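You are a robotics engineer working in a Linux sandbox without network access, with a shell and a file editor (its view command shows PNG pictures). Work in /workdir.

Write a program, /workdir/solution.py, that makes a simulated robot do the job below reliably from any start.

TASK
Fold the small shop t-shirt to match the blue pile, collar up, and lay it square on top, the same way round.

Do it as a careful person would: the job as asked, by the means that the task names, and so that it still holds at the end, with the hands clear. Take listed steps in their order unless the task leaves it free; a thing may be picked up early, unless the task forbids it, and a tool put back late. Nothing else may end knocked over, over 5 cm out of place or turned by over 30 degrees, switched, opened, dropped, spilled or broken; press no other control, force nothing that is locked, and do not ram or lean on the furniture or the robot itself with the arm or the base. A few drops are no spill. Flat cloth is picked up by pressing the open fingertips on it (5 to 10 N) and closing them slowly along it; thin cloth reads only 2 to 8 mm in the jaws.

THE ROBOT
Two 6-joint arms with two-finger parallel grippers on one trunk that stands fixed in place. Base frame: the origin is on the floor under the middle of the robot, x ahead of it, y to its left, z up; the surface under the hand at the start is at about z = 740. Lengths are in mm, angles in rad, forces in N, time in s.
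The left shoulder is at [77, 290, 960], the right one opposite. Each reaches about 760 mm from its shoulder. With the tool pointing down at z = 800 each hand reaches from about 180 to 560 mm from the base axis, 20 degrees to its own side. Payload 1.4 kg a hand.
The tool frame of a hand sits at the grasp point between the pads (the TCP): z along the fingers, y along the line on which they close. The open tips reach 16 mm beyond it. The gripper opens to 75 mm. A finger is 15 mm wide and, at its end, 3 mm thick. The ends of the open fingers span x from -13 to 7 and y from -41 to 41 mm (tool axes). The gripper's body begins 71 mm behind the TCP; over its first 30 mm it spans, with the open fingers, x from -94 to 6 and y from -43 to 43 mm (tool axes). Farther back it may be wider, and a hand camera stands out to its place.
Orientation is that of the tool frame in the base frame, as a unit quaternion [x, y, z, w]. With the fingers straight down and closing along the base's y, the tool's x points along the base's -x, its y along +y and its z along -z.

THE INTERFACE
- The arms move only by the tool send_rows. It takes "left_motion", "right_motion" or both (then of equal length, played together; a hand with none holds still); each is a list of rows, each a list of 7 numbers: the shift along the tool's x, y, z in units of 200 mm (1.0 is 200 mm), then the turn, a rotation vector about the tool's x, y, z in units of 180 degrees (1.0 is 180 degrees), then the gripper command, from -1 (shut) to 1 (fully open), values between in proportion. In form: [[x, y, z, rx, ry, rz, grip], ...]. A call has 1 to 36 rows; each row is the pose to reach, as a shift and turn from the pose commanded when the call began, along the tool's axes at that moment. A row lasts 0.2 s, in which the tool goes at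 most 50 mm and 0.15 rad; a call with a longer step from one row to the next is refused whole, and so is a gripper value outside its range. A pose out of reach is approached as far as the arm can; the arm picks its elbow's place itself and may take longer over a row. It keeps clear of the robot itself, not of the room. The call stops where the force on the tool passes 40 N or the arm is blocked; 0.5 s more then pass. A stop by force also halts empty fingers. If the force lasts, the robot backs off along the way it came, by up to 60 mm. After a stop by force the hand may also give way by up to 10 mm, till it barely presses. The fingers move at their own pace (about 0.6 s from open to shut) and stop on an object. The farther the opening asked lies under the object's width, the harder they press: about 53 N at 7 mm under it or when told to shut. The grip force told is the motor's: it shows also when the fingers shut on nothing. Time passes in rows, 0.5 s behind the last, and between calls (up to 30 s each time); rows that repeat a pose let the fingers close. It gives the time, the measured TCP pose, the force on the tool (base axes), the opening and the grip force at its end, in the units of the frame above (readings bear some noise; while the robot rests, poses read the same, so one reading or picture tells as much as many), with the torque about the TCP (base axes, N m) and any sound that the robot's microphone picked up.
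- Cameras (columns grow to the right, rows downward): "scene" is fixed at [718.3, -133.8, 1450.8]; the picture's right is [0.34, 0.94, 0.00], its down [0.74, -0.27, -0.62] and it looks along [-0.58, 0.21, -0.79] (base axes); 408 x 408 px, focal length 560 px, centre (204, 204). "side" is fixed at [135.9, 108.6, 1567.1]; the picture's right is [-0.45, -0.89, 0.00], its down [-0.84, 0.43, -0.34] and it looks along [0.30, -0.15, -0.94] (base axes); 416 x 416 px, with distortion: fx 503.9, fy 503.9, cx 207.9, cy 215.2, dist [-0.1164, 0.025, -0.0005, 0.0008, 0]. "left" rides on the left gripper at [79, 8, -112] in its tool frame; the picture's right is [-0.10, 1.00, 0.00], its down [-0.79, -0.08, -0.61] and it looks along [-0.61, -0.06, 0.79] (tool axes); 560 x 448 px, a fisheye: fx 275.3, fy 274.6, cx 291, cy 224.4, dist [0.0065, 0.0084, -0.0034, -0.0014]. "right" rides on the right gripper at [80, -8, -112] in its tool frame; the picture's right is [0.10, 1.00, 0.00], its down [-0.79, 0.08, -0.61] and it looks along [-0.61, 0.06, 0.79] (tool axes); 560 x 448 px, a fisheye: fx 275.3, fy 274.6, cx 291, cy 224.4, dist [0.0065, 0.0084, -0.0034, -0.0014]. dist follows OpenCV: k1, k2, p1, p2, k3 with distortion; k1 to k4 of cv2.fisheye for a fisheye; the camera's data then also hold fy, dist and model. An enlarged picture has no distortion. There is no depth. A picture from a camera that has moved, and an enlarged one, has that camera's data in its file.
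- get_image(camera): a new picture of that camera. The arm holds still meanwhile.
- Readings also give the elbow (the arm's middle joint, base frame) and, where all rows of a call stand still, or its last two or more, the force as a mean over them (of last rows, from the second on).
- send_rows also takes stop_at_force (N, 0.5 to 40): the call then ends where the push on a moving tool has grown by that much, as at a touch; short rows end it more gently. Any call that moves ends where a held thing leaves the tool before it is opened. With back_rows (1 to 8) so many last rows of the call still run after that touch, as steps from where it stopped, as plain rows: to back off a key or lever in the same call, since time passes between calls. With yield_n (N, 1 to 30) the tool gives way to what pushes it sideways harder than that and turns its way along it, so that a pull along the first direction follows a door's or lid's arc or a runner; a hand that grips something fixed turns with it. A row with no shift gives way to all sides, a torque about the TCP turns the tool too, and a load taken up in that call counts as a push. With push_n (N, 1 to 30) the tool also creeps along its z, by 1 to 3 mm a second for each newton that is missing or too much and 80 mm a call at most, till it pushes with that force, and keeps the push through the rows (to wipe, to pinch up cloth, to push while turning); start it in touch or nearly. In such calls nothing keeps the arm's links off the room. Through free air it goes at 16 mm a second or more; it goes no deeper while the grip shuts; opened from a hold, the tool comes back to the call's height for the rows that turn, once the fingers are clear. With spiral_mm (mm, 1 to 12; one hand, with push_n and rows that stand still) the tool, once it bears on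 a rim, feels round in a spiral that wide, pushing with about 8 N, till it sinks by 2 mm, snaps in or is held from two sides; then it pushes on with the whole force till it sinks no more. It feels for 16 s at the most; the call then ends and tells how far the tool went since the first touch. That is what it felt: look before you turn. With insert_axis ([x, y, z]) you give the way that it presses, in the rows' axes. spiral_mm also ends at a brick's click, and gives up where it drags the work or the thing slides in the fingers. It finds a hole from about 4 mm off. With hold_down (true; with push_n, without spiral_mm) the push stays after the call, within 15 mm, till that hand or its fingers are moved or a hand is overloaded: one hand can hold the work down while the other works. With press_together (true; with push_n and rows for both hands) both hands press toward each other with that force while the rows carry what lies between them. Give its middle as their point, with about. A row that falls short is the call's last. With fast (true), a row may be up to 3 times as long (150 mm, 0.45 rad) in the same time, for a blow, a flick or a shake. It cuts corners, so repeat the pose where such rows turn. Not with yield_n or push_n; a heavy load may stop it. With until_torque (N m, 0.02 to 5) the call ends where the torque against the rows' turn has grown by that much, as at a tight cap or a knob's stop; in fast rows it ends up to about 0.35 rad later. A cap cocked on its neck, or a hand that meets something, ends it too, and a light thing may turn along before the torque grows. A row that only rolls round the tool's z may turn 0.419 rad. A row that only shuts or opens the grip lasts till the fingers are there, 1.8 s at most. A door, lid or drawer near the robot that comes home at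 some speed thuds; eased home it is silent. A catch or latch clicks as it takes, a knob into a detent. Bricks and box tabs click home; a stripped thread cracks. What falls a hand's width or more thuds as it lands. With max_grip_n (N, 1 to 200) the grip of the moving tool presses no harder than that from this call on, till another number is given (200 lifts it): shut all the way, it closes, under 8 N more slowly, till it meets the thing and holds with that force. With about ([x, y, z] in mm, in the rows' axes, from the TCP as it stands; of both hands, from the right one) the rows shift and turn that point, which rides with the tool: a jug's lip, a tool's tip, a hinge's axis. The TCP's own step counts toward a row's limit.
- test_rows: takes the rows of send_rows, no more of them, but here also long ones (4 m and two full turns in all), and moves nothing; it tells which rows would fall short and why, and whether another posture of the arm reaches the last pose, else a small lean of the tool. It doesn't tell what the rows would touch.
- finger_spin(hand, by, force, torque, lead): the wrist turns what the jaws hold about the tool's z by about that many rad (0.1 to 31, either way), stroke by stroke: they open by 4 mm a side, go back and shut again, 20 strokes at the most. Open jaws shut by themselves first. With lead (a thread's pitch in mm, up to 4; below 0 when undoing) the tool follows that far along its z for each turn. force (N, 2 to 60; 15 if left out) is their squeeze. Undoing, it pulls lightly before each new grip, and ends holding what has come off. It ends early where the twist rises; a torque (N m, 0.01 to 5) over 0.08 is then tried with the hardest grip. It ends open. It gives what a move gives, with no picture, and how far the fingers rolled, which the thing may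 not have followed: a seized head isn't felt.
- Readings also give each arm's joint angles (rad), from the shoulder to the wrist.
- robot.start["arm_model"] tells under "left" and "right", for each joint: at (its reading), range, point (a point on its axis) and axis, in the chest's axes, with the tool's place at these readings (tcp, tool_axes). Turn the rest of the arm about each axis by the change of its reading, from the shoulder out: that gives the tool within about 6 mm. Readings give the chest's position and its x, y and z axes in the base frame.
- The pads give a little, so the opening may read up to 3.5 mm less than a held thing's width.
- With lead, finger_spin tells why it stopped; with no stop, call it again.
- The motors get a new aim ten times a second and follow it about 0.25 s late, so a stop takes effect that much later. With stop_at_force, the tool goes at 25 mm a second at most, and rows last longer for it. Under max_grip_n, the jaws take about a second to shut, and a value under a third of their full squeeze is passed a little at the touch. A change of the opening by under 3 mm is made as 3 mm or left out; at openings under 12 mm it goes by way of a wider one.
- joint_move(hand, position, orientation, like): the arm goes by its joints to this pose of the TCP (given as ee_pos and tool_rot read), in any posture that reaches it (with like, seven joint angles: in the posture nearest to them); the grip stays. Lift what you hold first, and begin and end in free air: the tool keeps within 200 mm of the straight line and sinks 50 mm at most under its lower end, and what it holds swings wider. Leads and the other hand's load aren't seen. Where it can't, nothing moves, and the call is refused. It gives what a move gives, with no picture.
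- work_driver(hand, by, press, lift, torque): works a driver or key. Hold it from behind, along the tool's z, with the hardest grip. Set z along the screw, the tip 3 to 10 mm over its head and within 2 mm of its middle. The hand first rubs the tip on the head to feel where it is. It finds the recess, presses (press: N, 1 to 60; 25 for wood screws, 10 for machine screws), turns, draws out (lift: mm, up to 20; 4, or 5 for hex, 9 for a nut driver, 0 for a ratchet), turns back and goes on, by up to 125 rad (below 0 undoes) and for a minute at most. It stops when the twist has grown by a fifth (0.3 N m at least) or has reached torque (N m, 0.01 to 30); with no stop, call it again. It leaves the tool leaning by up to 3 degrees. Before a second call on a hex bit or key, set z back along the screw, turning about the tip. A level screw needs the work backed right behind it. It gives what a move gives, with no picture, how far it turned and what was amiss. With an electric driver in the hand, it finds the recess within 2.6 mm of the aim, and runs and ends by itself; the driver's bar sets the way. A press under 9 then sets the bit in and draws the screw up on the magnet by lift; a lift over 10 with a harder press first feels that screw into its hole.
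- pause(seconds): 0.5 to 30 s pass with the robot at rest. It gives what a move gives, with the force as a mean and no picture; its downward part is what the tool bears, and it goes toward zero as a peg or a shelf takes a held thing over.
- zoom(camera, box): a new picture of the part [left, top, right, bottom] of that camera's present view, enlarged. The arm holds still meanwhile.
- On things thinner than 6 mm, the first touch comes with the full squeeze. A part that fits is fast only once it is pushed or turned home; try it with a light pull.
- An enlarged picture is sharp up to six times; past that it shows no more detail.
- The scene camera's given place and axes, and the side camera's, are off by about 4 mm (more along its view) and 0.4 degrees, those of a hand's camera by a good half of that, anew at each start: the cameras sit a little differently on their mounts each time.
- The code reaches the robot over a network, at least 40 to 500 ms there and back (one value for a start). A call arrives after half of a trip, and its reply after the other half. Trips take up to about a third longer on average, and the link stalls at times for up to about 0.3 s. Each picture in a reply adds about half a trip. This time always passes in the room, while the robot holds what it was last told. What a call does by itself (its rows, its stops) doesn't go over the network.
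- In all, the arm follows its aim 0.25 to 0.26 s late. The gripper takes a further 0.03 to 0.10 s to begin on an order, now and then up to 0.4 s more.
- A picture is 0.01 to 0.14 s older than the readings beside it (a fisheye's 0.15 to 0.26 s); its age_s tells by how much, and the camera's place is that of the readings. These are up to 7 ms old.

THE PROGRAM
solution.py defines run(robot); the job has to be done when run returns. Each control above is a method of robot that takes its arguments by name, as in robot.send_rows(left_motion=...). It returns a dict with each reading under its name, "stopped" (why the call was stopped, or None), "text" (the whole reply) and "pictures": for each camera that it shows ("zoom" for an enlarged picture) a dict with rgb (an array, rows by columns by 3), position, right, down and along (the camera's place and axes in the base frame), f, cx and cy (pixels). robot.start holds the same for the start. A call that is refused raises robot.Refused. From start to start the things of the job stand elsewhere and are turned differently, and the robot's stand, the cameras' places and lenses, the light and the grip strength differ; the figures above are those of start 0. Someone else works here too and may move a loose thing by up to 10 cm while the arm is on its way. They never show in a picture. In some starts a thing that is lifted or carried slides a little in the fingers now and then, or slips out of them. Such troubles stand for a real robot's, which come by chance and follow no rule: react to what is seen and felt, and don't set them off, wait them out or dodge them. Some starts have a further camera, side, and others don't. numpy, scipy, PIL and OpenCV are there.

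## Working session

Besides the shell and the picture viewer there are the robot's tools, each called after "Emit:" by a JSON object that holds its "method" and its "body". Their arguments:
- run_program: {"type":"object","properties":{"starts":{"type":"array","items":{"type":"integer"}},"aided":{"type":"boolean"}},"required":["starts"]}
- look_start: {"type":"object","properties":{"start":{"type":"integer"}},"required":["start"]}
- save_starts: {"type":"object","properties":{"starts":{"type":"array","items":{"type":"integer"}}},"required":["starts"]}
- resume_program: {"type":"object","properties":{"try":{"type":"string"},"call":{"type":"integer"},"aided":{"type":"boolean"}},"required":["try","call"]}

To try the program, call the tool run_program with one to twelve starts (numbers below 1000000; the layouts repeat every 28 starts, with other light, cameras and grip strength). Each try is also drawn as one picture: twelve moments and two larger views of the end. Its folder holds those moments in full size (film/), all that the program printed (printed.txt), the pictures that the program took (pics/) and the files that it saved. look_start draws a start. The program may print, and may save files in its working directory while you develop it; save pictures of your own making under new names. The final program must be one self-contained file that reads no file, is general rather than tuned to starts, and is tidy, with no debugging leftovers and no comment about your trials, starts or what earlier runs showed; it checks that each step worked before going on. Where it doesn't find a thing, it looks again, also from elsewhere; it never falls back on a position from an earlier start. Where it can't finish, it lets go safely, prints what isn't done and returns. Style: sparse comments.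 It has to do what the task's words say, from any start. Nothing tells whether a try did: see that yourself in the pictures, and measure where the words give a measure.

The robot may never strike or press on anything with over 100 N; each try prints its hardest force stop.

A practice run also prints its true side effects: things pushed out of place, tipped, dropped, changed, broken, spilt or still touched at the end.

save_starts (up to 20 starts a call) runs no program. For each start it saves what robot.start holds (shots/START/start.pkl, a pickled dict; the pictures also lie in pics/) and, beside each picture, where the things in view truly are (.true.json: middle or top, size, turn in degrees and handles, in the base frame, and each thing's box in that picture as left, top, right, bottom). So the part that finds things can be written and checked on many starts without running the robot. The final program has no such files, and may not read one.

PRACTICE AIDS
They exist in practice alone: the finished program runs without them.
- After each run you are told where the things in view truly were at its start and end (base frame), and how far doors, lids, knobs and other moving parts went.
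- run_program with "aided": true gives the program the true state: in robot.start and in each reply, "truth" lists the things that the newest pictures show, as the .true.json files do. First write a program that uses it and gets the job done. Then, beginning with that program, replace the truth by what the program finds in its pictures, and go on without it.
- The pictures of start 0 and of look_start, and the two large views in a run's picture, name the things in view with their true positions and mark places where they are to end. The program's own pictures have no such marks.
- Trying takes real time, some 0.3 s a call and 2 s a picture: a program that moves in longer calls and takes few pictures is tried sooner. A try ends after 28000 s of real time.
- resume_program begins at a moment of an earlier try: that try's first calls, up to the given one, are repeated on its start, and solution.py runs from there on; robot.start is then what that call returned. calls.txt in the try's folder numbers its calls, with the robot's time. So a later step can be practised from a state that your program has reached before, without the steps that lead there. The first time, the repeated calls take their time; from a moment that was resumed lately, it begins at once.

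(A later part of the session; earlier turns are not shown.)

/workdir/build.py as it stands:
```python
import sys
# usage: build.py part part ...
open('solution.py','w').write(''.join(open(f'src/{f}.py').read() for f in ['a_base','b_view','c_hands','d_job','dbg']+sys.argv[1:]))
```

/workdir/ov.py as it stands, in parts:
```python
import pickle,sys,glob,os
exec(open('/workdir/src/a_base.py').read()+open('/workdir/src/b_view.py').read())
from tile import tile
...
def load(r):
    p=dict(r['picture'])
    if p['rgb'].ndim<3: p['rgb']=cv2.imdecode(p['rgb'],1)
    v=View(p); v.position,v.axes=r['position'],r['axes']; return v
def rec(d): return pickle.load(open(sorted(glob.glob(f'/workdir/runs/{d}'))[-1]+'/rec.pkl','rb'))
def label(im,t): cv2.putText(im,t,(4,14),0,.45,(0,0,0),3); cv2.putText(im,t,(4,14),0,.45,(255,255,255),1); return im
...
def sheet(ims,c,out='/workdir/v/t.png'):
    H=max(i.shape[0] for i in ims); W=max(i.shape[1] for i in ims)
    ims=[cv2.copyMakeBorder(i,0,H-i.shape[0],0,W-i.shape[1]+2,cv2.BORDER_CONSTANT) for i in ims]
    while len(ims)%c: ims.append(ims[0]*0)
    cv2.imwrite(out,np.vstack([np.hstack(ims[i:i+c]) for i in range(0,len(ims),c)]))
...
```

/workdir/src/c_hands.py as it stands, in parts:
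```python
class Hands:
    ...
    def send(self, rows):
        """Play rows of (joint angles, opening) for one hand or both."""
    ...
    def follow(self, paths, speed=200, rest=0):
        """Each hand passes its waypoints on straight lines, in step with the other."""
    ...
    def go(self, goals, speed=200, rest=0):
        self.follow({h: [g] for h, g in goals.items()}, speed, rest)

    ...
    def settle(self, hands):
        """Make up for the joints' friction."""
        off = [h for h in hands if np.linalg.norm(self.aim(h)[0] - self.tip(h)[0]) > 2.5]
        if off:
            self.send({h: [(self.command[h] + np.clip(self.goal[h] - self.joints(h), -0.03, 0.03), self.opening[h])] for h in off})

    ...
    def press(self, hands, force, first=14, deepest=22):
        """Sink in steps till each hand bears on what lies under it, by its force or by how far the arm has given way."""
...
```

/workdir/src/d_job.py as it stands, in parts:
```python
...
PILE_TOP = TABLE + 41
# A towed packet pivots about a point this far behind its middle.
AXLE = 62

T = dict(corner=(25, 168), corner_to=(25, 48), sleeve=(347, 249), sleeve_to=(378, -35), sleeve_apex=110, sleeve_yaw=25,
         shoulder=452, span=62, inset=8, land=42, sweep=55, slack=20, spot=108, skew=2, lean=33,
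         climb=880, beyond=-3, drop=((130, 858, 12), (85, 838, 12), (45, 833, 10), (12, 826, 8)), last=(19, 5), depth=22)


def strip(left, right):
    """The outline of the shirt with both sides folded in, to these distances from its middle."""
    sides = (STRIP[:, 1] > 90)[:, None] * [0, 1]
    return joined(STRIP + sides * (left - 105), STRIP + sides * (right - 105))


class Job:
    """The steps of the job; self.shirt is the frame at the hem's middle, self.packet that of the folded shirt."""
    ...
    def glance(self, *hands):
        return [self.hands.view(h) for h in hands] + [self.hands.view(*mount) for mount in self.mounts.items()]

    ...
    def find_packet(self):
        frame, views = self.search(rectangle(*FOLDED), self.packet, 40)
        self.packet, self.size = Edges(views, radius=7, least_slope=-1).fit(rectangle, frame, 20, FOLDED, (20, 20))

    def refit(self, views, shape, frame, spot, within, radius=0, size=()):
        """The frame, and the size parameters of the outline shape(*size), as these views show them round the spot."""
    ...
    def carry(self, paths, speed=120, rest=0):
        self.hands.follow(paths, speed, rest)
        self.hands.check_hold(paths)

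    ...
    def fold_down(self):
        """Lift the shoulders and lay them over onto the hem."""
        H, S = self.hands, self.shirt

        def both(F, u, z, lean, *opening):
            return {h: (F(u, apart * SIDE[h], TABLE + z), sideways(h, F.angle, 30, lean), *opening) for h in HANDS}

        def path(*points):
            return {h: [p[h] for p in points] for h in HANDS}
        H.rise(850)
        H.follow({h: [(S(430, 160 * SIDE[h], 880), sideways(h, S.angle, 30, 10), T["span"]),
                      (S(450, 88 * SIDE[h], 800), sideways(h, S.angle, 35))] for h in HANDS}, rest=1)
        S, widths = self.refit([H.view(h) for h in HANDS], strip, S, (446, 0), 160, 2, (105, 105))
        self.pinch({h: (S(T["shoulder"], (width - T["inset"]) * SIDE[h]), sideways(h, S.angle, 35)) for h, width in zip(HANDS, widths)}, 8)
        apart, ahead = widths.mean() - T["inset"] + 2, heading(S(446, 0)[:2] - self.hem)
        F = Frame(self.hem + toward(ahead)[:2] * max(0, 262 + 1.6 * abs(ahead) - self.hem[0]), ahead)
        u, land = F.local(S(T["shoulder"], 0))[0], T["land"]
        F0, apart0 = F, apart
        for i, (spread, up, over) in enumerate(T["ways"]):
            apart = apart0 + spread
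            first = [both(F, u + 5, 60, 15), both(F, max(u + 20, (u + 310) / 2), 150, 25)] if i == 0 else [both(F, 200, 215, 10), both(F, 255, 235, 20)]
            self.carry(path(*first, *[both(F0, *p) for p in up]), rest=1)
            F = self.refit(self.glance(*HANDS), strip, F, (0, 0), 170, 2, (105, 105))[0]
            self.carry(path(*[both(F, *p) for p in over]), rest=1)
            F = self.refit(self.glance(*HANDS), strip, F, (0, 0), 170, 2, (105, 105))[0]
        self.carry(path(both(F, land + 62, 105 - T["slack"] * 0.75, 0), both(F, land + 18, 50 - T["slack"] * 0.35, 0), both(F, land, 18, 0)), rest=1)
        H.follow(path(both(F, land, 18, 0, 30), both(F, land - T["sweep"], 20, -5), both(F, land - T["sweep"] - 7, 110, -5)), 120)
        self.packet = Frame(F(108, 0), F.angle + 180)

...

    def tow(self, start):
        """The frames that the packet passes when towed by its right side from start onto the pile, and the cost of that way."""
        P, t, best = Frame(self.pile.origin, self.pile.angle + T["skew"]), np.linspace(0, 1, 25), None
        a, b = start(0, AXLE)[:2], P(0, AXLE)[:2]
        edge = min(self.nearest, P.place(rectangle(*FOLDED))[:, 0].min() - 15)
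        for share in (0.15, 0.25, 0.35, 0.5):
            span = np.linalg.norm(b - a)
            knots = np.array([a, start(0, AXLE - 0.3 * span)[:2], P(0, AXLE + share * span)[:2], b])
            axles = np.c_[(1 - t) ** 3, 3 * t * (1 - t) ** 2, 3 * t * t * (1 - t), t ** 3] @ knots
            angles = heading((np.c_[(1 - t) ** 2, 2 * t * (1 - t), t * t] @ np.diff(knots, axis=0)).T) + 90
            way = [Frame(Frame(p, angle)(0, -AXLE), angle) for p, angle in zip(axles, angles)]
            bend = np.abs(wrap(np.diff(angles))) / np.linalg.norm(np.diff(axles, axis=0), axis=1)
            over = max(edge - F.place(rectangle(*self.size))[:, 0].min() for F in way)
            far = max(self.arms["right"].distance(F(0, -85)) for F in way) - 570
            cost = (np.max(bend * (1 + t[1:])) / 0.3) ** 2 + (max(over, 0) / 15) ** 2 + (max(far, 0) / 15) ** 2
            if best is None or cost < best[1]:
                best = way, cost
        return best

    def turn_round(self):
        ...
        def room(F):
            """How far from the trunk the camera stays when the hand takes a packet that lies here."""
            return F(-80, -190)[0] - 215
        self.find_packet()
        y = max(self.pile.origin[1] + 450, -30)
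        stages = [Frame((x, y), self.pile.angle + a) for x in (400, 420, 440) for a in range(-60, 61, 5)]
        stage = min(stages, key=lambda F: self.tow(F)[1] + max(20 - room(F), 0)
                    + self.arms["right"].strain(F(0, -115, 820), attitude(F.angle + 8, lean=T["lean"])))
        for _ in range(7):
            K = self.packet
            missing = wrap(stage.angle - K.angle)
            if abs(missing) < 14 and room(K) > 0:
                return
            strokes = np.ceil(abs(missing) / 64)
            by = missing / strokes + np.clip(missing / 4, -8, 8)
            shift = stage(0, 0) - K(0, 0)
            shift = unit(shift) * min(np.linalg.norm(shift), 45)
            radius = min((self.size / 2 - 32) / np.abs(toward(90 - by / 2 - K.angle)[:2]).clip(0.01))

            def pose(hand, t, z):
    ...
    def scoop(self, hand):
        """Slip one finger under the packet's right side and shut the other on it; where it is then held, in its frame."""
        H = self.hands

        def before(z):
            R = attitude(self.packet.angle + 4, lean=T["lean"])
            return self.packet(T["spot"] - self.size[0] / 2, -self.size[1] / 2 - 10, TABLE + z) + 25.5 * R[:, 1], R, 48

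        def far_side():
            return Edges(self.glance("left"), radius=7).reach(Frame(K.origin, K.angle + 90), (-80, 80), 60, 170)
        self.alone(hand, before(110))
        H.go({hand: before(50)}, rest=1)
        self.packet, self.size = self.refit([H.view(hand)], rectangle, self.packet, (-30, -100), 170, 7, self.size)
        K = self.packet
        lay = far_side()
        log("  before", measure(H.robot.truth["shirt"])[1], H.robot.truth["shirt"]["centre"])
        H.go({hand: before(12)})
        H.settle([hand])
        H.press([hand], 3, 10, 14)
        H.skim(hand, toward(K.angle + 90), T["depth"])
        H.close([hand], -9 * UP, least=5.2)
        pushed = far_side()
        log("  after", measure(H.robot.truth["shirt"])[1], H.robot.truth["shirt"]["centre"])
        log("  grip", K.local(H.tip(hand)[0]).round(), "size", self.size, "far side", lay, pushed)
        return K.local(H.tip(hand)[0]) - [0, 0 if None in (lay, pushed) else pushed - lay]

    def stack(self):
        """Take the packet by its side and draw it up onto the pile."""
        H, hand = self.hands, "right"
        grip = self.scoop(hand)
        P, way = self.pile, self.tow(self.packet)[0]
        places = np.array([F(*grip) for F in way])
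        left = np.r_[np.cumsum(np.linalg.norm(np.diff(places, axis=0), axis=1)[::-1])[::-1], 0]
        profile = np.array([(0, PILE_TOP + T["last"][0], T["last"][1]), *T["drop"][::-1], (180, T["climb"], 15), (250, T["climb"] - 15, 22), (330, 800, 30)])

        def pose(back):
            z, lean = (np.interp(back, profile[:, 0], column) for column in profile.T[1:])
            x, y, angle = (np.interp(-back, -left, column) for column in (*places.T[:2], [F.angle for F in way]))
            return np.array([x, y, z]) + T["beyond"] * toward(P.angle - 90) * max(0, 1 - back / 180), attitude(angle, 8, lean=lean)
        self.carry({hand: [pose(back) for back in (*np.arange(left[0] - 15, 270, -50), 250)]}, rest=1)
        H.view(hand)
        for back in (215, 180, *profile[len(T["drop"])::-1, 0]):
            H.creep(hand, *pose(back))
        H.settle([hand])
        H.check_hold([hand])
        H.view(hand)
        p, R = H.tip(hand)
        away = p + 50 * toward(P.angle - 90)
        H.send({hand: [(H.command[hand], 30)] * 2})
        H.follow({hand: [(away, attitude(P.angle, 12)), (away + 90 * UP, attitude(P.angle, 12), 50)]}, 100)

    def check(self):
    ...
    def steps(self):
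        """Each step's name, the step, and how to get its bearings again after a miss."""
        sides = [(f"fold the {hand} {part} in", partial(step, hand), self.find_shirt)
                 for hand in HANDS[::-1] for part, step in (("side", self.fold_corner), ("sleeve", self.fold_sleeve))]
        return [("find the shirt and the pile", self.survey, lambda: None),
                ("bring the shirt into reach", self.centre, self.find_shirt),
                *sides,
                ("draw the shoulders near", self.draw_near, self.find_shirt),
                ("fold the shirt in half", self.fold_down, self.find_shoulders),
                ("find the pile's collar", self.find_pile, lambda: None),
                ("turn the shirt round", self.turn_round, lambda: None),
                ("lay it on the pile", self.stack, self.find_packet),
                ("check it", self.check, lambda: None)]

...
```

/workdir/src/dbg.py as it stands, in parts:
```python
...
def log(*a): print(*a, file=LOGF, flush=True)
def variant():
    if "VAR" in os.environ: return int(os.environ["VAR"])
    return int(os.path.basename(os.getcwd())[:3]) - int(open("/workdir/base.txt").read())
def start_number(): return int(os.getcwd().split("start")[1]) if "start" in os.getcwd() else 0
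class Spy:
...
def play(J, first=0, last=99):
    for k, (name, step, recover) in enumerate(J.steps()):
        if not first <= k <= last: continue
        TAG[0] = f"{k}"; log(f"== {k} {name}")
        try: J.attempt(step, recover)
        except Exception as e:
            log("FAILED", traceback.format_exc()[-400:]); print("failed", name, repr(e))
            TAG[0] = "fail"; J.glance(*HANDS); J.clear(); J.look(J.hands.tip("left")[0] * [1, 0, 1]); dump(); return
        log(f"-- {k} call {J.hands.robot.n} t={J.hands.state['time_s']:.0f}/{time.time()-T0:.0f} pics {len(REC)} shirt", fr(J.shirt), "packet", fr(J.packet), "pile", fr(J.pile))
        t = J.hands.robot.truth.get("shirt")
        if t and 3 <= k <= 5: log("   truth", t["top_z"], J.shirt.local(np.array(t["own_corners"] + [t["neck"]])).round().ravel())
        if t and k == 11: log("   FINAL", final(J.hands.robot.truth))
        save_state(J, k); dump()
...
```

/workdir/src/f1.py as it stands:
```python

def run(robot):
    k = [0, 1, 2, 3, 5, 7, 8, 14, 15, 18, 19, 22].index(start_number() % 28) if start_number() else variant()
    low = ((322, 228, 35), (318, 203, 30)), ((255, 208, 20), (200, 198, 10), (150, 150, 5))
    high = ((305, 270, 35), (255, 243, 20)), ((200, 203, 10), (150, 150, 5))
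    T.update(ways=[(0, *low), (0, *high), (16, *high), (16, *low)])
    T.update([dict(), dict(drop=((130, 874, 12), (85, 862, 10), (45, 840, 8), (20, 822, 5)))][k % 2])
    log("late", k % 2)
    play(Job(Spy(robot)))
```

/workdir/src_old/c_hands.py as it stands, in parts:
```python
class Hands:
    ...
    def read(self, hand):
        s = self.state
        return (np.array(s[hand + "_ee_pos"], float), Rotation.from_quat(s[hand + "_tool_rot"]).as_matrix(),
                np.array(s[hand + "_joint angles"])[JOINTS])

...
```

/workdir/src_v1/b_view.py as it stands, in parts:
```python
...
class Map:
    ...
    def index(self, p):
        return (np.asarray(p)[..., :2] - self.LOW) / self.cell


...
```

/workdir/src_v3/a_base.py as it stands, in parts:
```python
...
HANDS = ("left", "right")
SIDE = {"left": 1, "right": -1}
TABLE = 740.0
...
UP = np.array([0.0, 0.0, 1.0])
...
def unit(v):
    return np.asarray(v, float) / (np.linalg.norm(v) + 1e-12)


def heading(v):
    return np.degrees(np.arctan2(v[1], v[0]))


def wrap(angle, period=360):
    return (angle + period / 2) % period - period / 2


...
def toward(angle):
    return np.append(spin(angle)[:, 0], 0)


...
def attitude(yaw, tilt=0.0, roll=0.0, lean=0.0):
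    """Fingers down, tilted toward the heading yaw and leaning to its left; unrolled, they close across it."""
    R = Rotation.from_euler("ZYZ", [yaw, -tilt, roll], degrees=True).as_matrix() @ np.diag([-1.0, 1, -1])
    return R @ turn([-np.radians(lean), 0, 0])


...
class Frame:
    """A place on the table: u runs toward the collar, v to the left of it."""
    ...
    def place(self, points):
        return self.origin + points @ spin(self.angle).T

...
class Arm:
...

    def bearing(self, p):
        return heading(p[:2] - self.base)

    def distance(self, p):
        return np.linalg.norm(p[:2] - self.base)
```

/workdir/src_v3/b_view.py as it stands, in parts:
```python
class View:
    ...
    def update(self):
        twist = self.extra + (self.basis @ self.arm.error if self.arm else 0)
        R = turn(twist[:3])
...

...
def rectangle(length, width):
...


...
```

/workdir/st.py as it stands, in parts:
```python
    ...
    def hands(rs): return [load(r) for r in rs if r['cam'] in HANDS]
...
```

View /workdir/v/t.png

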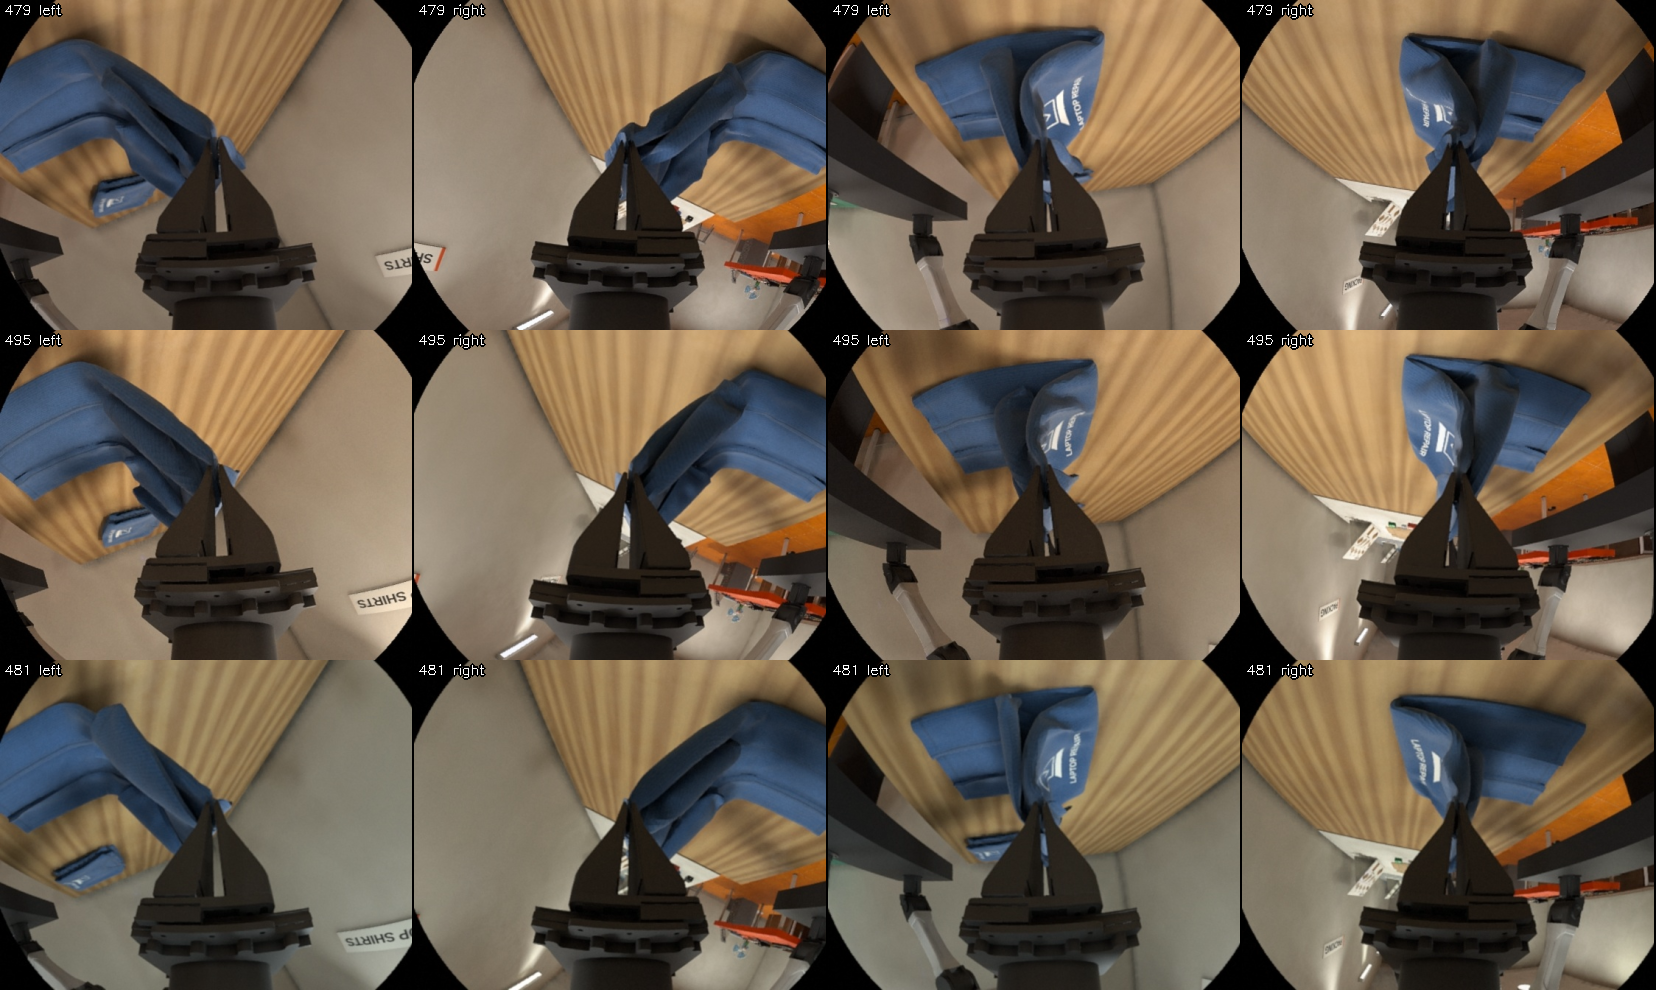

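```bash
cd /workdir && python3 - <<'E'
from ov import *
ims=[]
for s in (477,478,481,483):
    R=rec(f'042_start{s}'); rs=[r for r in R if r['tag']=='10'][-2:]+[r for r in R if r['tag']=='11'][1:]
    for r in rs:
        im=load(r).picture['rgb'][:300,110:470,::-1]; im=np.uint8(np.clip(im*(105/np.median(im)),0,255))
        ims.append(label(cv2.resize(im,None,fx=1.1,fy=1.1),f"{s} {r['tag']} {r['cam']}"))
sheet(ims,4)
E
ls runs/042_start477 runs/042_start477/film | head -40
```

```text
runs/042_start477:
calls.txt
film
film.png
log.txt
pics
printed.txt
rec.pkl
solution.py
start.pkl
state0.pkl
state1.pkl
state10.pkl
state11.pkl
state2.pkl
state3.pkl
state4.pkl
state5.pkl
state6.pkl
state7.pkl
state8.pkl
state9.pkl

runs/042_start477/film:
00_0s.png
01_25s.png
02_60s.png
03_78s.png
04_102s.png
05_137s.png
06_165s.png
07_192s.png
08_225s.png
09_269s.png
10_336s.png
11_368s.png
```

View /workdir/v/t.png

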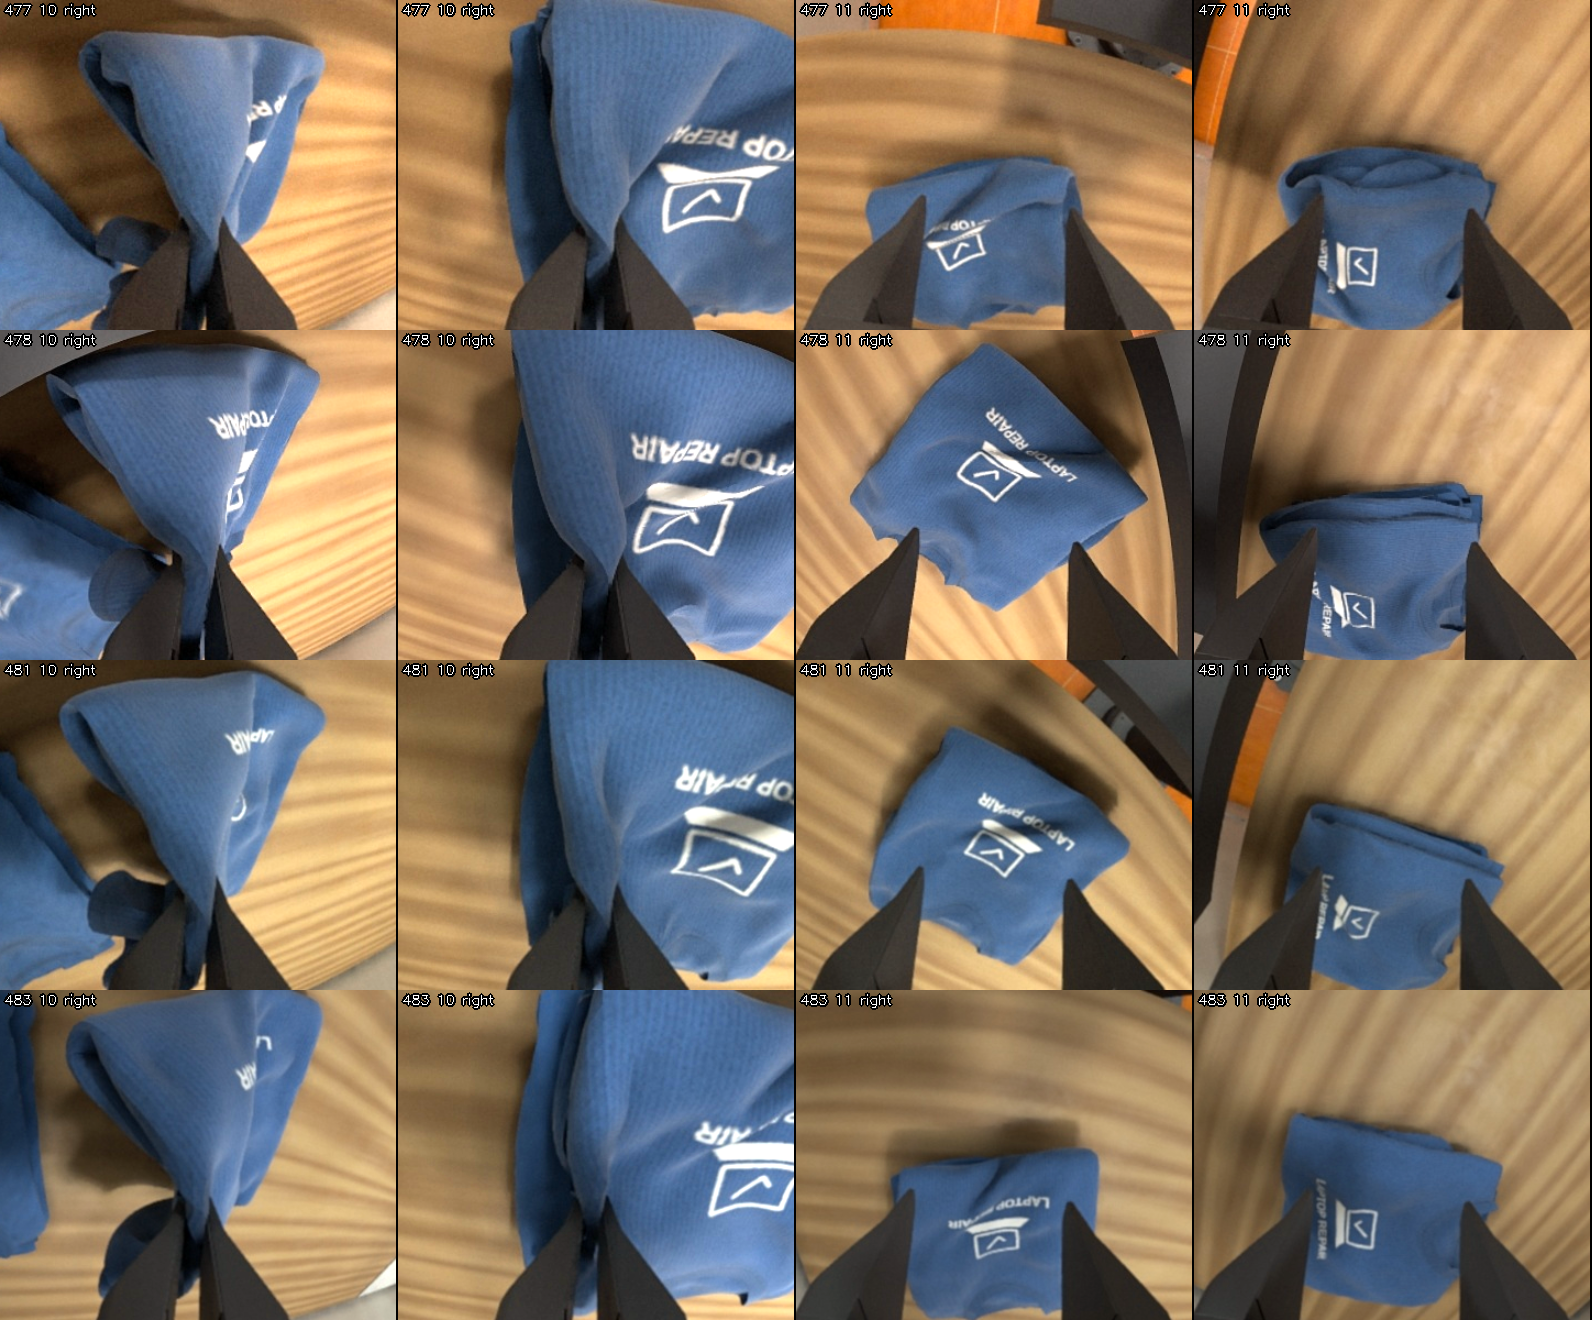

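```bash
cd /workdir && sed -n '/== 10/,$p' runs/042_start494/log.txt | cut -c1-420 | head -60; cat dry.py dryall.sh; python3 - <<'E'
import pickle
s=pickle.load(open('/workdir/runs/042_start494/start.pkl','rb'))
print(s['arm_model']['right'])
E
```

```text
== 10 lay it on the pile
  agree 0.94
  refit pic91 (-30, -100) [308. -68.] -> [2. 3.] 0.2 [245. 206.]
  before true (394,1)@-32.5 size 236x190 neck [115. -15.] hem [ 94.  30.  76. -51.] z 753 top 776 [386.0, -2.0, 753.0]
  settle #258 t=361/1936 r tip=[330. -66. 767.] err=[3. 2. 1.] cmd=[-3. -1. -5.] rerr=[-0. -1.  0.] F=[-0.  2.  2.] w=48.9
  press  #262 t=366/1974 r tip=[330. -65. 753.] err=[  3.   3. -13.] cmd=[ -3.  -3. -13.] rerr=[ 1. -0.  0.] F=[-3. -3. 11.] w=47.8
  skim 0.0 0.1 give 6.0 [-4. -6.  8.]
  skim 3.0 -0.4 give 2.0 [-4. -6.  8.]
  skim 12.0 0.2 give 3.0 [-2. -3.  3.]
  skim 21.0 0.6 give 3.0 [-2. -2.  2.]
  close  #267 t=372/2044 r tip=[341. -43. 749.] err=[ 14.  25. -17.] cmd=[ 2. -1. -7.] rerr=[2. 0. 0.] F=[-3. -3.  7.] w=8.9
  after true (393,0)@-32.2 size 231x192 neck [115. -15.] hem [ 95.  31.  75. -47.] z 753 top 778 [387.0, 0.0, 753.0]
  grip [-19. -63.] size [245.4 205.7] far side 99.40899474835018 99.37991806834603
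  >> 271 ["right hand out of reach, approached as far as the arm can: row 18 (row 18: the arm would meet the robot's body; short by 3.0 mm and 0.0 rad)"]
  MISSED a pose was out of reach
  carry #271 t=377/2097 r tip=[ 257. -247.  841.] err=[0. 0. 0.] cmd=[0. 0. 0.] rerr=[0. 0. 0.] F=[ 1.  2. -4.] w=8.6
  >> 273 ["right hand out of reach, approached as far as the arm can: row 1 (row 1: the arm would meet the robot's body; short by 19.0 mm and 0.0 rad)"]
  MISSED a pose was out of reach
  CLEAR a pose was out of reach
  CLEAR 
  search (288,-216)@333.7 0.72
  packet pic101 (291,-213)@332.2 [227.2 205.3]
   true (297,-214)@-24.8 size 211x191 neck [101. -22.] hem [ 92.  25.  70. -49.] z 757 top 812
  >> 283 ["right hand out of reach, approached as far as the arm can: row 20 (row 20: the arm would meet the robot's body; short by 5.0 mm and 0.052 rad)"]
  MISSED a pose was out of reach
FAILED llow({h: [g] for h, g in goals.items()}, speed, rest)
    ~~~~~~~~~~~^^^^^^^^^^^^^^^^^^^^^^^^^^^^^^^^^^^^^^^^^^^^^^^^^
  File "solution.py", line 527, in follow
    self.send({h: r[1:] + r[-1:] * rest for h, r in rows.items()})
    ~~~~~~~~~^^^^^^^^^^^^^^^^^^^^^^^^^^^^^^^^^^^^^^^^^^^^^^^^^^^^^
  File "solution.py", line 510, in send
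    raise Missed(cut)
<run_path>.Missed: a pose was out of reach

  CLEAR 
# kinematic dry run: python3 dry.py START [VAR]
import sys,os,pickle,runpy,numpy as np
from scipy.spatial.transform import Rotation as Rot
os.makedirs(f'/tmp/dry{sys.argv[1]}',exist_ok=True); os.chdir(f'/tmp/dry{sys.argv[1]}')
os.environ["VAR"]=sys.argv[2] if len(sys.argv)>2 else "0"
G=runpy.run_path('/workdir/solution.py')
s0=pickle.load(open(f'/workdir/shots/{sys.argv[1]}/start.pkl','rb'))
BODY=np.array([[x,y,z] for x in(-94,6) for y in(-55,55) for z in(-71,-101)]+[[95,y,z] for y in(-20,20) for z in(-100,-130)]+[[x,y,-190] for x in(-84,-4) for y in(-40,40)],float)
class R:
    class Refused(Exception): pass
    def __init__(s):
        s.start=s0; s.arms={h:G['Arm'](h,s0) for h in G['HANDS']}; s.t=0
        s.q={h:np.array(s0[h+'_joint angles'])[G['JOINTS']] for h in s.arms}; s.w={h:75 for h in s.arms}
    def send_rows(s,**k):
        txt=[]
        base={h:s.arms[h].forward(s.q[h])[:2] for h in s.arms}
        n=len(k.get('left_motion') or k.get('right_motion')); assert n<=36
        for i in range(n):
          pts={}
          for h,a in s.arms.items():
            if h+'_motion' in k:
                r=np.array(k[h+'_motion'][i]); P,Q=base[h]; p,q=P+Q@r[:3]*200,Q@G['turn'](r[3:6]*np.pi)
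                p0,q0=a.forward(s.q[h])[:2]
                if np.linalg.norm(p-p0)>50 or np.linalg.norm(G['turn_between'](q0,q))>.15: raise s.Refused(f'step {p-p0} {G["turn_between"](q0,q)}')
                s.q[h]=a.solve(p+q@G['TIP'],q,s.q[h]); s.w[h]=(r[6]+1)*37.5
            P,Q,_,J=a.forward(s.q[h]); B=np.vstack([P+BODY@Q.T]); pts[h]=np.vstack([B,J[3:]])
            if B[:,2].min()<752: txt.append(f'LOW {h} {B[:,2].min():.0f}')
            if ((B[:,0]<168)&(B[:,2]<862)).any(): txt.append(f'BEAM {h}')
          d=np.linalg.norm(pts['left'][:,None]-pts['right'],axis=2).min()
          if d<35 and len(k)>1 and 'push_n' not in k: txt.append(f'NEAR {d:.0f}')
        s.t+=.2*n+.6
        o=dict(stopped=None,text='\n'.join(txt[:1]+txt[-1:]),time_s=s.t)
        for h,a in s.arms.items():
            p,r,_=a.tip(s.q[h]); floor=744+abs(r[2,1])*s.w[h]/2; q=s.q[h] if p[2]>floor else a.solve(np.r_[p[:2],floor],r,s.q[h])
            o[h+'_joint angles']=np.insert(q,2,0).tolist(); o[h+'_width']=max(s.w[h],6.5); o[h+'_contact_force']=[0,0,max(0,(floor-p[2])*.7)]
        return o
    def joint_move(s,hand,**k): return s.send_rows(**{hand+'_motion':[[0,0,0,0,0,0,0]]})
    def get_image(s,camera): return dict(pictures={camera:s0['pictures'][camera]},text='')
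J=G['Job']; Frame=G['Frame']; log=G['log']
import json
th=json.load(open(f'/workdir/shots/{sys.argv[1]}/pics/000_scene.true.json'))['things']
L=pickle.load(open('/workdir/layouts.pkl','rb'))[int(sys.argv[1])%28]
def survey(s):
    s.shirt=Frame(L['hem'],L['A']); s.pile=Frame(L['pile'],L['P']); s.halves=dict.fromkeys(G['HANDS'],G['Shirt'].TYPICAL); s.nearest=s.shirt.place(s.outline())[:,0].min()-20
J.survey=survey
J.find_shirt=lambda s:s.look(s.shirt(250,0))
def fp(s): s.look(s.packet(0,0)); s.size=np.array([230,212.])
J.find_packet=fp
J.refit=lambda s,v,o,F,sp,w,r=0,size=():(F,np.array(size,float))
def fpile(s):
    for side in (110,180,-90): s.alone("right", s.lookout("right", s.pile(0, 0), side, 930))
J.find_pile=fpile
class V:
    picture=dict(rgb=np.zeros((2,2,3),np.uint8)); position=axes=0
G['Hands'].view=lambda *a:V()
G['Edges'].__init__=lambda *a,**k:None; G['Edges'].reach=lambda *a:100
G['Spy'].note=lambda s,o:s.truth.update(shirt=dict(corners=[[0,0,0],[1,0,0],[1,1,0],[0,1,0]],neck=[0,0,0],own_corners=[[0,0,0]]*4,centre=[0,0,0],top_z=0),pile1=dict(centre=[0,0],yaw=0))
G['after'](J,'stack',lambda s,r:log('  TOW',G['fr'](s.packet),s.tow(s.packet)[1].round(1),np.round([F.angle for F in s.tow(s.packet)[0][::3]])))
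try: G['run'](R())
finally: print(open('log.txt').read())
cat /tmp/ls | tr ' ' '\n' | xargs -P2 -I{} sh -c 'python3 dry.py {} > /tmp/dry{}.txt 2>&1'; for s in $(cat /tmp/ls); do awk -v s=$s '/^==/{k=$2} />>|strain|FAILED|Error/{print s, k, $0}' /tmp/dry$s.txt | cut -c1-90 | awk '!($3=="strain" && $4<21)' | head -6; done
{'at': [0.74281, 0.2337, 0.0, 1.5057, 1.39714, 1.56329, 0.73077], 'range': [[-2.58309, 3.01942], [-1.53589, 2.05949], [0.0, 0.0], [0.03491, 3.05433], [-1.53589, 1.53589], [0.03491, 3.10669], [-2.05949, 2.05949]], 'point': [[60.0, -300.0, -40.9], [74.7, -286.5, 0.0], [74.7, -286.5, 0.0], [119.8, -245.1, 256.8], [305.1, -74.9, 274.9], [334.5, -48.0, 201.1], [305.3, -74.4, 165.6]], 'axis': [[0.0, 0.0, 1.0], [-0.6763, 0.7366, 0.0], [0.0, 0.0, 0.0], [-0.6763, 0.7366, 0.0], [-0.6763, 0.7366, 0.0], [-0.7366, -0.6763, -0.005], [-0.0014, 0.0089, -1.0]], 'slides': [False, False, False, False, False, False, False], 'tcp': [261.2, -73.8, 34.6], 'tool_axes': [[-0.9999, -0.0119, 0.0012], [-0.0119, 0.9999, 0.0089], [-0.0014, 0.0089, -1.0]]}
```

```bash
cd /workdir && cp -r src src_v4 && python3 - <<'E'
import re
p='src/d_job.py'; s=open(p).read()
s=s.replace('''# A towed packet pivots about a point this far behind its middle.
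AXLE = 62
''','''# In the folded shirt's frame: the point that trails right behind the grip when it is towed.
DRAG = np.array([-14.0, 45.0])
''')
a=s.index('T = dict('); b=s.index('def strip(')
s=s[:a]+'''T = dict(corner=(25, 168), corner_to=(25, 48), sleeve=(347, 249), sleeve_to=(378, -35), sleeve_apex=110, sleeve_yaw=25,
         shoulder=464, span=66, inset=32, land=51, sweep=55, lean=33, aim=(4, -2), spots=(-55, -40, -25, -10),
         climb=880, drop=((130, 858, 12), (85, 838, 12), (45, 833, 10), (12, 826, 8)), last=(19, 5), depth=22)


'''+s[b:]
a=s.index("        F0, apart0 = F, apart"); b=s.index("        H.follow(path(both(F, land, 18, 0, 30)")
s=s[:a]+'''        self.carry(path(both(F, u + 5, 60, 15), both(F, max(u + 20, (u + 320) / 2), 150, 25), both(F, 332, 228, 35), both(F, 328, 203, 30)), rest=1)
        F = self.refit(self.glance(*HANDS), strip, F, (0, 0), 170, 2, (105, 105))[0]
        self.carry(path(both(F, 262, 208, 20), both(F, 207, 198, 10), both(F, 157, 150, 5)), rest=1)
        F = self.refit(self.glance(*HANDS), strip, F, (0, 0), 170, 2, (105, 105))[0]
        self.carry(path(both(F, land + 62, 90, 0), both(F, land + 18, 43, 0), both(F, land, 18, 0)), rest=1)
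'''+s[b:]
s=s.replace('S(450, 88 * SIDE[h], 800)','S(455, 82 * SIDE[h], 800)').replace("Frame(F(108, 0), F.angle + 180)","Frame(F(116, 0), F.angle + 180)")
a=s.index("    def tow(self, start):"); b=s.index("        for _ in range(7):")
s=s[:a]+'''    def tow(self, start, grip):
        """The frames that the packet passes when towed by the grip from start onto the pile, and the cost of that way."""
        P, t, trail = Frame(self.pile(*T["aim"]), self.pile.angle), np.linspace(0, 1, 21), unit(DRAG - grip)
        axle = grip + 132 * trail
        span = np.linalg.norm(P(*axle) - start(*axle))
        knots = np.array([start(*axle), start(*axle - 0.3 * span * trail), P(*axle + 0.35 * span * trail), P(*axle)])[:, :2]
        axles = np.c_[(1 - t) ** 3, 3 * t * (1 - t) ** 2, 3 * t * t * (1 - t), t ** 3] @ knots
        angles = wrap(heading((np.c_[(1 - t) ** 2, 2 * t * (1 - t), t * t] @ np.diff(knots, axis=0)).T) + 180 - heading(trail))
        way = [Frame(Frame(p, angle)(*-axle), angle) for p, angle in zip(axles, angles)]
        bend = np.abs(np.diff(angles)) / np.linalg.norm(np.diff(axles, axis=0), axis=1)
        near = [F.place(rectangle(*self.size))[:, 0].min() for F in way]
        over = min(self.nearest, near[-1] - 15) - min(near)
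        far = max(self.arms["right"].distance(F(*grip)) for F in way) - 540
        return way, (np.max(bend * (1 + t[1:])) / 0.3) ** 2 + (max(over, 0) / 15) ** 2 + (max(far, 0) / 15) ** 2

    def towing_spot(self, start):
        """The cost of towing the packet from start, and where along its side it is then best taken."""
        return min((self.tow(start, np.array([u, -68]))[1] + ((u + 20) / 60) ** 2, u) for u in T["spots"])

    def turn_round(self):
        """Press on the packet with both hands and turn it, stroke by stroke, till it is set to be towed to the pile."""
        H = self.hands
        self.find_packet()
        y = max(self.pile.origin[1] + 430, -60)
        stages = [Frame((x, y), angle) for x in (400, 430, 460, 490) for angle in range(-24, 19, 6)]
        stage = min(stages, key=lambda F: self.towing_spot(F)[0] + ((F.origin[0] - 420) / 120) ** 2)
'''+s[b:]
s=s.replace("if abs(missing) < 14 and room(K) > 0:","if abs(missing) < 14 and K.origin[0] > 360:")
s=s.replace('''            R = attitude(self.packet.angle + 4, lean=T["lean"])
            return self.packet(T["spot"] - self.size[0] / 2, -self.size[1] / 2 - 10, TABLE + z) + 25.5 * R[:, 1], R, 48
''','''            R = attitude(self.packet.angle + 4, lean=T["lean"])
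            return self.packet(spot, -self.size[1] / 2 - 10, TABLE + z) + 25.5 * R[:, 1], R, 48
''').replace('''where it is then held, in its frame."""
        H = self.hands
''','''where it is then held, in its frame."""
        H, spot = self.hands, self.towing_spot(self.packet)[1]
''')
s=s.replace("self.tow(self.packet)[0]","self.tow(self.packet, grip)[0]")
s=s.replace('''            return np.array([x, y, z]) + T["beyond"] * toward(P.angle - 90) * max(0, 1 - back / 180), attitude(angle, 8, lean=lean)
''','''            return self.arms[hand].easy(np.array([x, y, z]), angle, lean)
''')
s=s.replace('''        H.follow({hand: [(away, attitude(P.angle, 12)), (away + 90 * UP, attitude(P.angle, 12), 50)]}, 100)
''','''        H.follow({hand: [self.arms[hand].easy(away, P.angle), (*self.arms[hand].easy(away + 90 * UP, P.angle), 50)]}, 100)

    def pat(self):
        """Pat out the ruck that towing leaves between the grip and the fold."""
        P = self.pile
        spots = [(u, -45) for u in (0, -27, -54, -81)] + [(u, 45) for u in (-10, -37, -64, -91)]
        self.hands.follow({"right": [(*self.arms["right"].easy(P(u, v, PILE_TOP + z), P.angle), 45)
                                     for u, v in spots for z in (62, 62, 5, 5, 62)]}, 150)

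    def spread(self):
        H, P, arm = self.hands, self.pile, self.arms["right"]
        for u, v in ((-35, -20), (-55, 25), (-62, 68)):
            p = P(u, v, PILE_TOP + 62)
            R = attitude(arm.bearing(p), np.clip((arm.distance(p) - 360) / 10, -18, 0), P.angle - 55 - arm.bearing(p))
            H.follow({"right": [(p, R, 38), (p - 28 * UP, R)]})
            H.settle(["right"])
            H.press(["right"], 4, 16, 16)
            H.send({"right": [(H.command["right"], w) for w in (46, 54, 62, 70, 70)]})
            H.go({"right": (p, R)})
''')
s=s.replace('''                ("check it", self.check, lambda: None)]''','''                ("check it", self.check, lambda: None),
                ("smooth it", getattr(self, T["smooth"][0]), lambda: None),
                ("check it", self.check, lambda: None),
                ("smooth it", getattr(self, T["smooth"][1]), lambda: None),
                ("check it", self.check, lambda: None)]''')
open(p,'w').write(s)
p='src/a_base.py'; s=open(p).read()
s=s.replace('''    def bearing(self, p):''','''    def easy(self, tip, yaw, lean=0.0):
        """The tip, and an attitude that is tilted out when it is far and back when it is near."""
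        return tip, attitude(yaw, np.clip((self.distance(tip) - 360) / 10, -18, 18), lean=lean)

    def bearing(self, p):''')
open(p,'w').write(s)
p='src/dbg.py'; s=open(p).read()
s=s.replace('if t and k == 11: log("   FINAL"','if t and k in (11, 13, 15): log("   FINAL"')
open(p,'w').write(s)
open('src/f1.py','w').write('''
def run(robot):
    k = [0, 1, 2, 3, 5, 7, 8, 14, 15, 18, 19, 22].index(start_number() % 28) if start_number() else variant()
    T.update(smooth=[("pat", "spread"), ("spread", "pat")][k % 2])
    T.update([dict(inset=25, shoulder=459, span=64, land=55), dict(inset=38, shoulder=467, span=68, land=49)][k // 2 % 2])
    log(T["smooth"][0], T["inset"])
    play(Job(Spy(robot)))
''')
s=open('dry.py').read()
s=s.replace("s.tow(s.packet)[1].round(1),np.round([F.angle for F in s.tow(s.packet)[0][::3]])","np.round(s.towing_spot(s.packet),1),np.round([F.angle for F in s.tow(s.packet,np.array([s.towing_spot(s.packet)[1],-68]))[0][::2]])")
s=s.replace("            if ((B[:,0]<168)","            if np.linalg.norm((P+Q@[80,0,-112])[:2]-a.base)<120: txt.append(f'BASE {h} {np.linalg.norm((P+Q@[80,0,-112])[:2]-a.base):.0f}')\n            if ((B[:,0]<168)")
open('dry.py','w').write(s)
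E
python3 build.py f1 && cat /tmp/ls && time sh dryall.sh; grep -h TOW /tmp/dry*.txt
```

```text
0 1 2 3 5 6 7 8 10 11 12 14 15 16 17 18 19 21 22 23 24 26
0 14 FAILED "/workdir/solution.py", line 979, in spread
1 14 FAILED "/workdir/solution.py", line 979, in spread
2 14 FAILED "/workdir/solution.py", line 979, in spread
3 14 FAILED "/workdir/solution.py", line 979, in spread
5 14 FAILED "/workdir/solution.py", line 979, in spread
6 14 FAILED "/workdir/solution.py", line 979, in spread
7 14 FAILED "/workdir/solution.py", line 979, in spread
8 14 FAILED "/workdir/solution.py", line 979, in spread
10 14 FAILED "/workdir/solution.py", line 979, in spread
11 14 FAILED "/workdir/solution.py", line 979, in spread
12 14 FAILED "/workdir/solution.py", line 979, in spread
14 14 FAILED "/workdir/solution.py", line 979, in spread
15 14 FAILED "/workdir/solution.py", line 979, in spread
16 14 FAILED "/workdir/solution.py", line 979, in spread
17 14 FAILED "/workdir/solution.py", line 979, in spread
18 14 FAILED "/workdir/solution.py", line 979, in spread
19 14 FAILED "/workdir/solution.py", line 979, in spread
21 14 FAILED "/workdir/solution.py", line 979, in spread
22 14 FAILED "/workdir/solution.py", line 979, in spread
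23 14 FAILED "/workdir/solution.py", line 979, in spread
24 14 FAILED "/workdir/solution.py", line 979, in spread
26 14 FAILED "/workdir/solution.py", line 979, in spread
  TOW (400,69)@342.0 [  0.6 -55. ] [-18. -12.  -7.  -2.   2.   6.   9.  13.  16.  20.  23.]
  TOW (400,-20)@12.0 [  0.1 -40. ] [12. 13. 13. 14. 15. 15. 16. 17. 18. 19. 20.]
  TOW (400,18)@360.0 [  0. -25.] [-0.  1.  3.  4.  5.  6.  7.  8.  9. 10. 11.]
  TOW (430,-9)@342.0 [  0. -10.] [-18. -17. -17. -16. -15. -15. -14. -13. -13. -12. -11.]
  TOW (430,-22)@6.0 [  0. -25.] [6. 6. 6. 6. 5. 5. 4. 4. 3. 3. 2.]
  TOW (400,-38)@12.0 [  0.4 -55. ] [12. 14. 16. 18. 20. 22. 23. 25. 26. 28. 29.]
  TOW (490,29)@18.0 [  0.4 -10. ] [ 18.  12.   7.   2.  -2.  -6.  -9. -13. -17. -20. -24.]
  TOW (430,63)@18.0 [  0.1 -10. ] [18. 15. 11.  9.  6.  3.  1. -1. -3. -6. -8.]
  TOW (400,-42)@12.0 [  0.1 -40. ] [12. 11. 11. 10. 10. 10. 10. 10. 10. 10. 11.]
  TOW (400,-18)@342.0 [  0.3 -40. ] [-18. -14. -11.  -8.  -5.  -2.   1.   4.   7.  10.  13.]
  TOW (490,-5)@18.0 [  1.9 -10. ] [ 18.  20.  20.  19.  17.  14.  10.   5.  -1.  -9. -18.]
  TOW (400,98)@342.0 [  0.7 -55. ] [-18. -12.  -6.  -1.   3.   8.  11.  15.  19.  22.  26.]
  TOW (400,101)@360.0 [  0.1 -40. ] [-0.  1.  2.  3.  3.  4.  5.  5.  5.  6.  6.]
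  TOW (430,-25)@348.0 [  0. -10.] [-12. -13. -13. -14. -15. -16. -16. -17. -18. -18. -19.]
  TOW (400,-60)@342.0 [  0.3 -40. ] [-18. -13.  -9.  -5.  -2.   1.   4.   7.  10.  13.  16.]
  TOW (400,52)@348.0 [  0.1 -25. ] [-12.  -9.  -7.  -5.  -2.  -0.   2.   3.   5.   7.   9.]
  TOW (430,-60)@12.0 [  0.1 -10. ] [ 12.   8.   4.   1.  -2.  -5.  -8. -10. -12. -15. -17.]
  TOW (490,32)@18.0 [  1.1 -10. ] [ 18.  16.  13.  10.   7.   3.  -1.  -6. -11. -17. -24.]
  TOW (400,70)@348.0 [  0.1 -25. ] [-12. -10.  -7.  -5.  -3.  -1.   1.   3.   5.   7.   9.]
  TOW (430,-36)@366.0 [  0. -25.] [ 6.  5.  3.  2.  1.  0. -1. -1. -2. -3. -3.]
  TOW (460,30)@18.0 [  0. -10.] [18. 17. 15. 14. 13. 12. 11. 10.  9.  9.  8.]
  TOW (430,-60)@354.0 [  0. -10.] [-6. -5. -4. -3. -2. -1. -0.  0.  1.  2.  2.]
real	1m29.143s
user	2m49.662s
sys	0m1.666s
```

```bash
cd /workdir && sed -i 's/spots=(-55, -40, -25, -10)/spots=(-55, -40, -25, -10, 5, 20)/' src/d_job.py && python3 build.py f1 && for l in 3 15 19; do python3 dry.py $l 2>&1 | grep -E 'TOW|strain|>>'; done
```

```text
  strain 6.8 [652.  26. 785.] q [30. 73. 40. 21. 96.  7.]
  strain 10.2 [657.  61. 763.] q [32. 78. 40. 10. 96.  6.]
  strain 11.4 [657.  61. 835.] q [32. 70. 40. 17. 96.  6.]
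  strain 8.7 [654. -58. 761.] q [32. 78. 40. 12. 93.  3.]
  strain 10.0 [654. -58. 835.] q [32. 70. 40. 19. 93.  3.]
  TOW (460,32)@0.0 [ 0.6 20. ] [  0.  -3.  -6.  -8. -10. -13. -15. -17. -19. -22. -24.]
  TOW (460,29)@6.0 [0.3 5. ] [  6.   2.  -2.  -5.  -8. -11. -14. -16. -19. -21. -24.]
  strain 7.8 [643.  70. 760.] q [33. 77. 40. 13. 92.  3.]
  strain 9.2 [643.  70. 835.] q [33. 69. 40. 20. 92.  2.]
  strain 7.3 [652. -49. 757.] q [32. 77. 40. 14. 97.  8.]
  strain 8.7 [652. -49. 835.] q [32. 69. 40. 21. 97.  7.]
  strain 9.1 [507. -89. 864.] q [14. 62. 40. 73. 57. -4.]
  strain 6.3 [507. -89. 804.] q [14. 69. 40. 69. 57. -5.]
  TOW (460,-5)@18.0 [ 0.7 20. ] [ 18.  13.   9.   5.   2.  -2.  -5.  -8. -11. -15. -18.]
```

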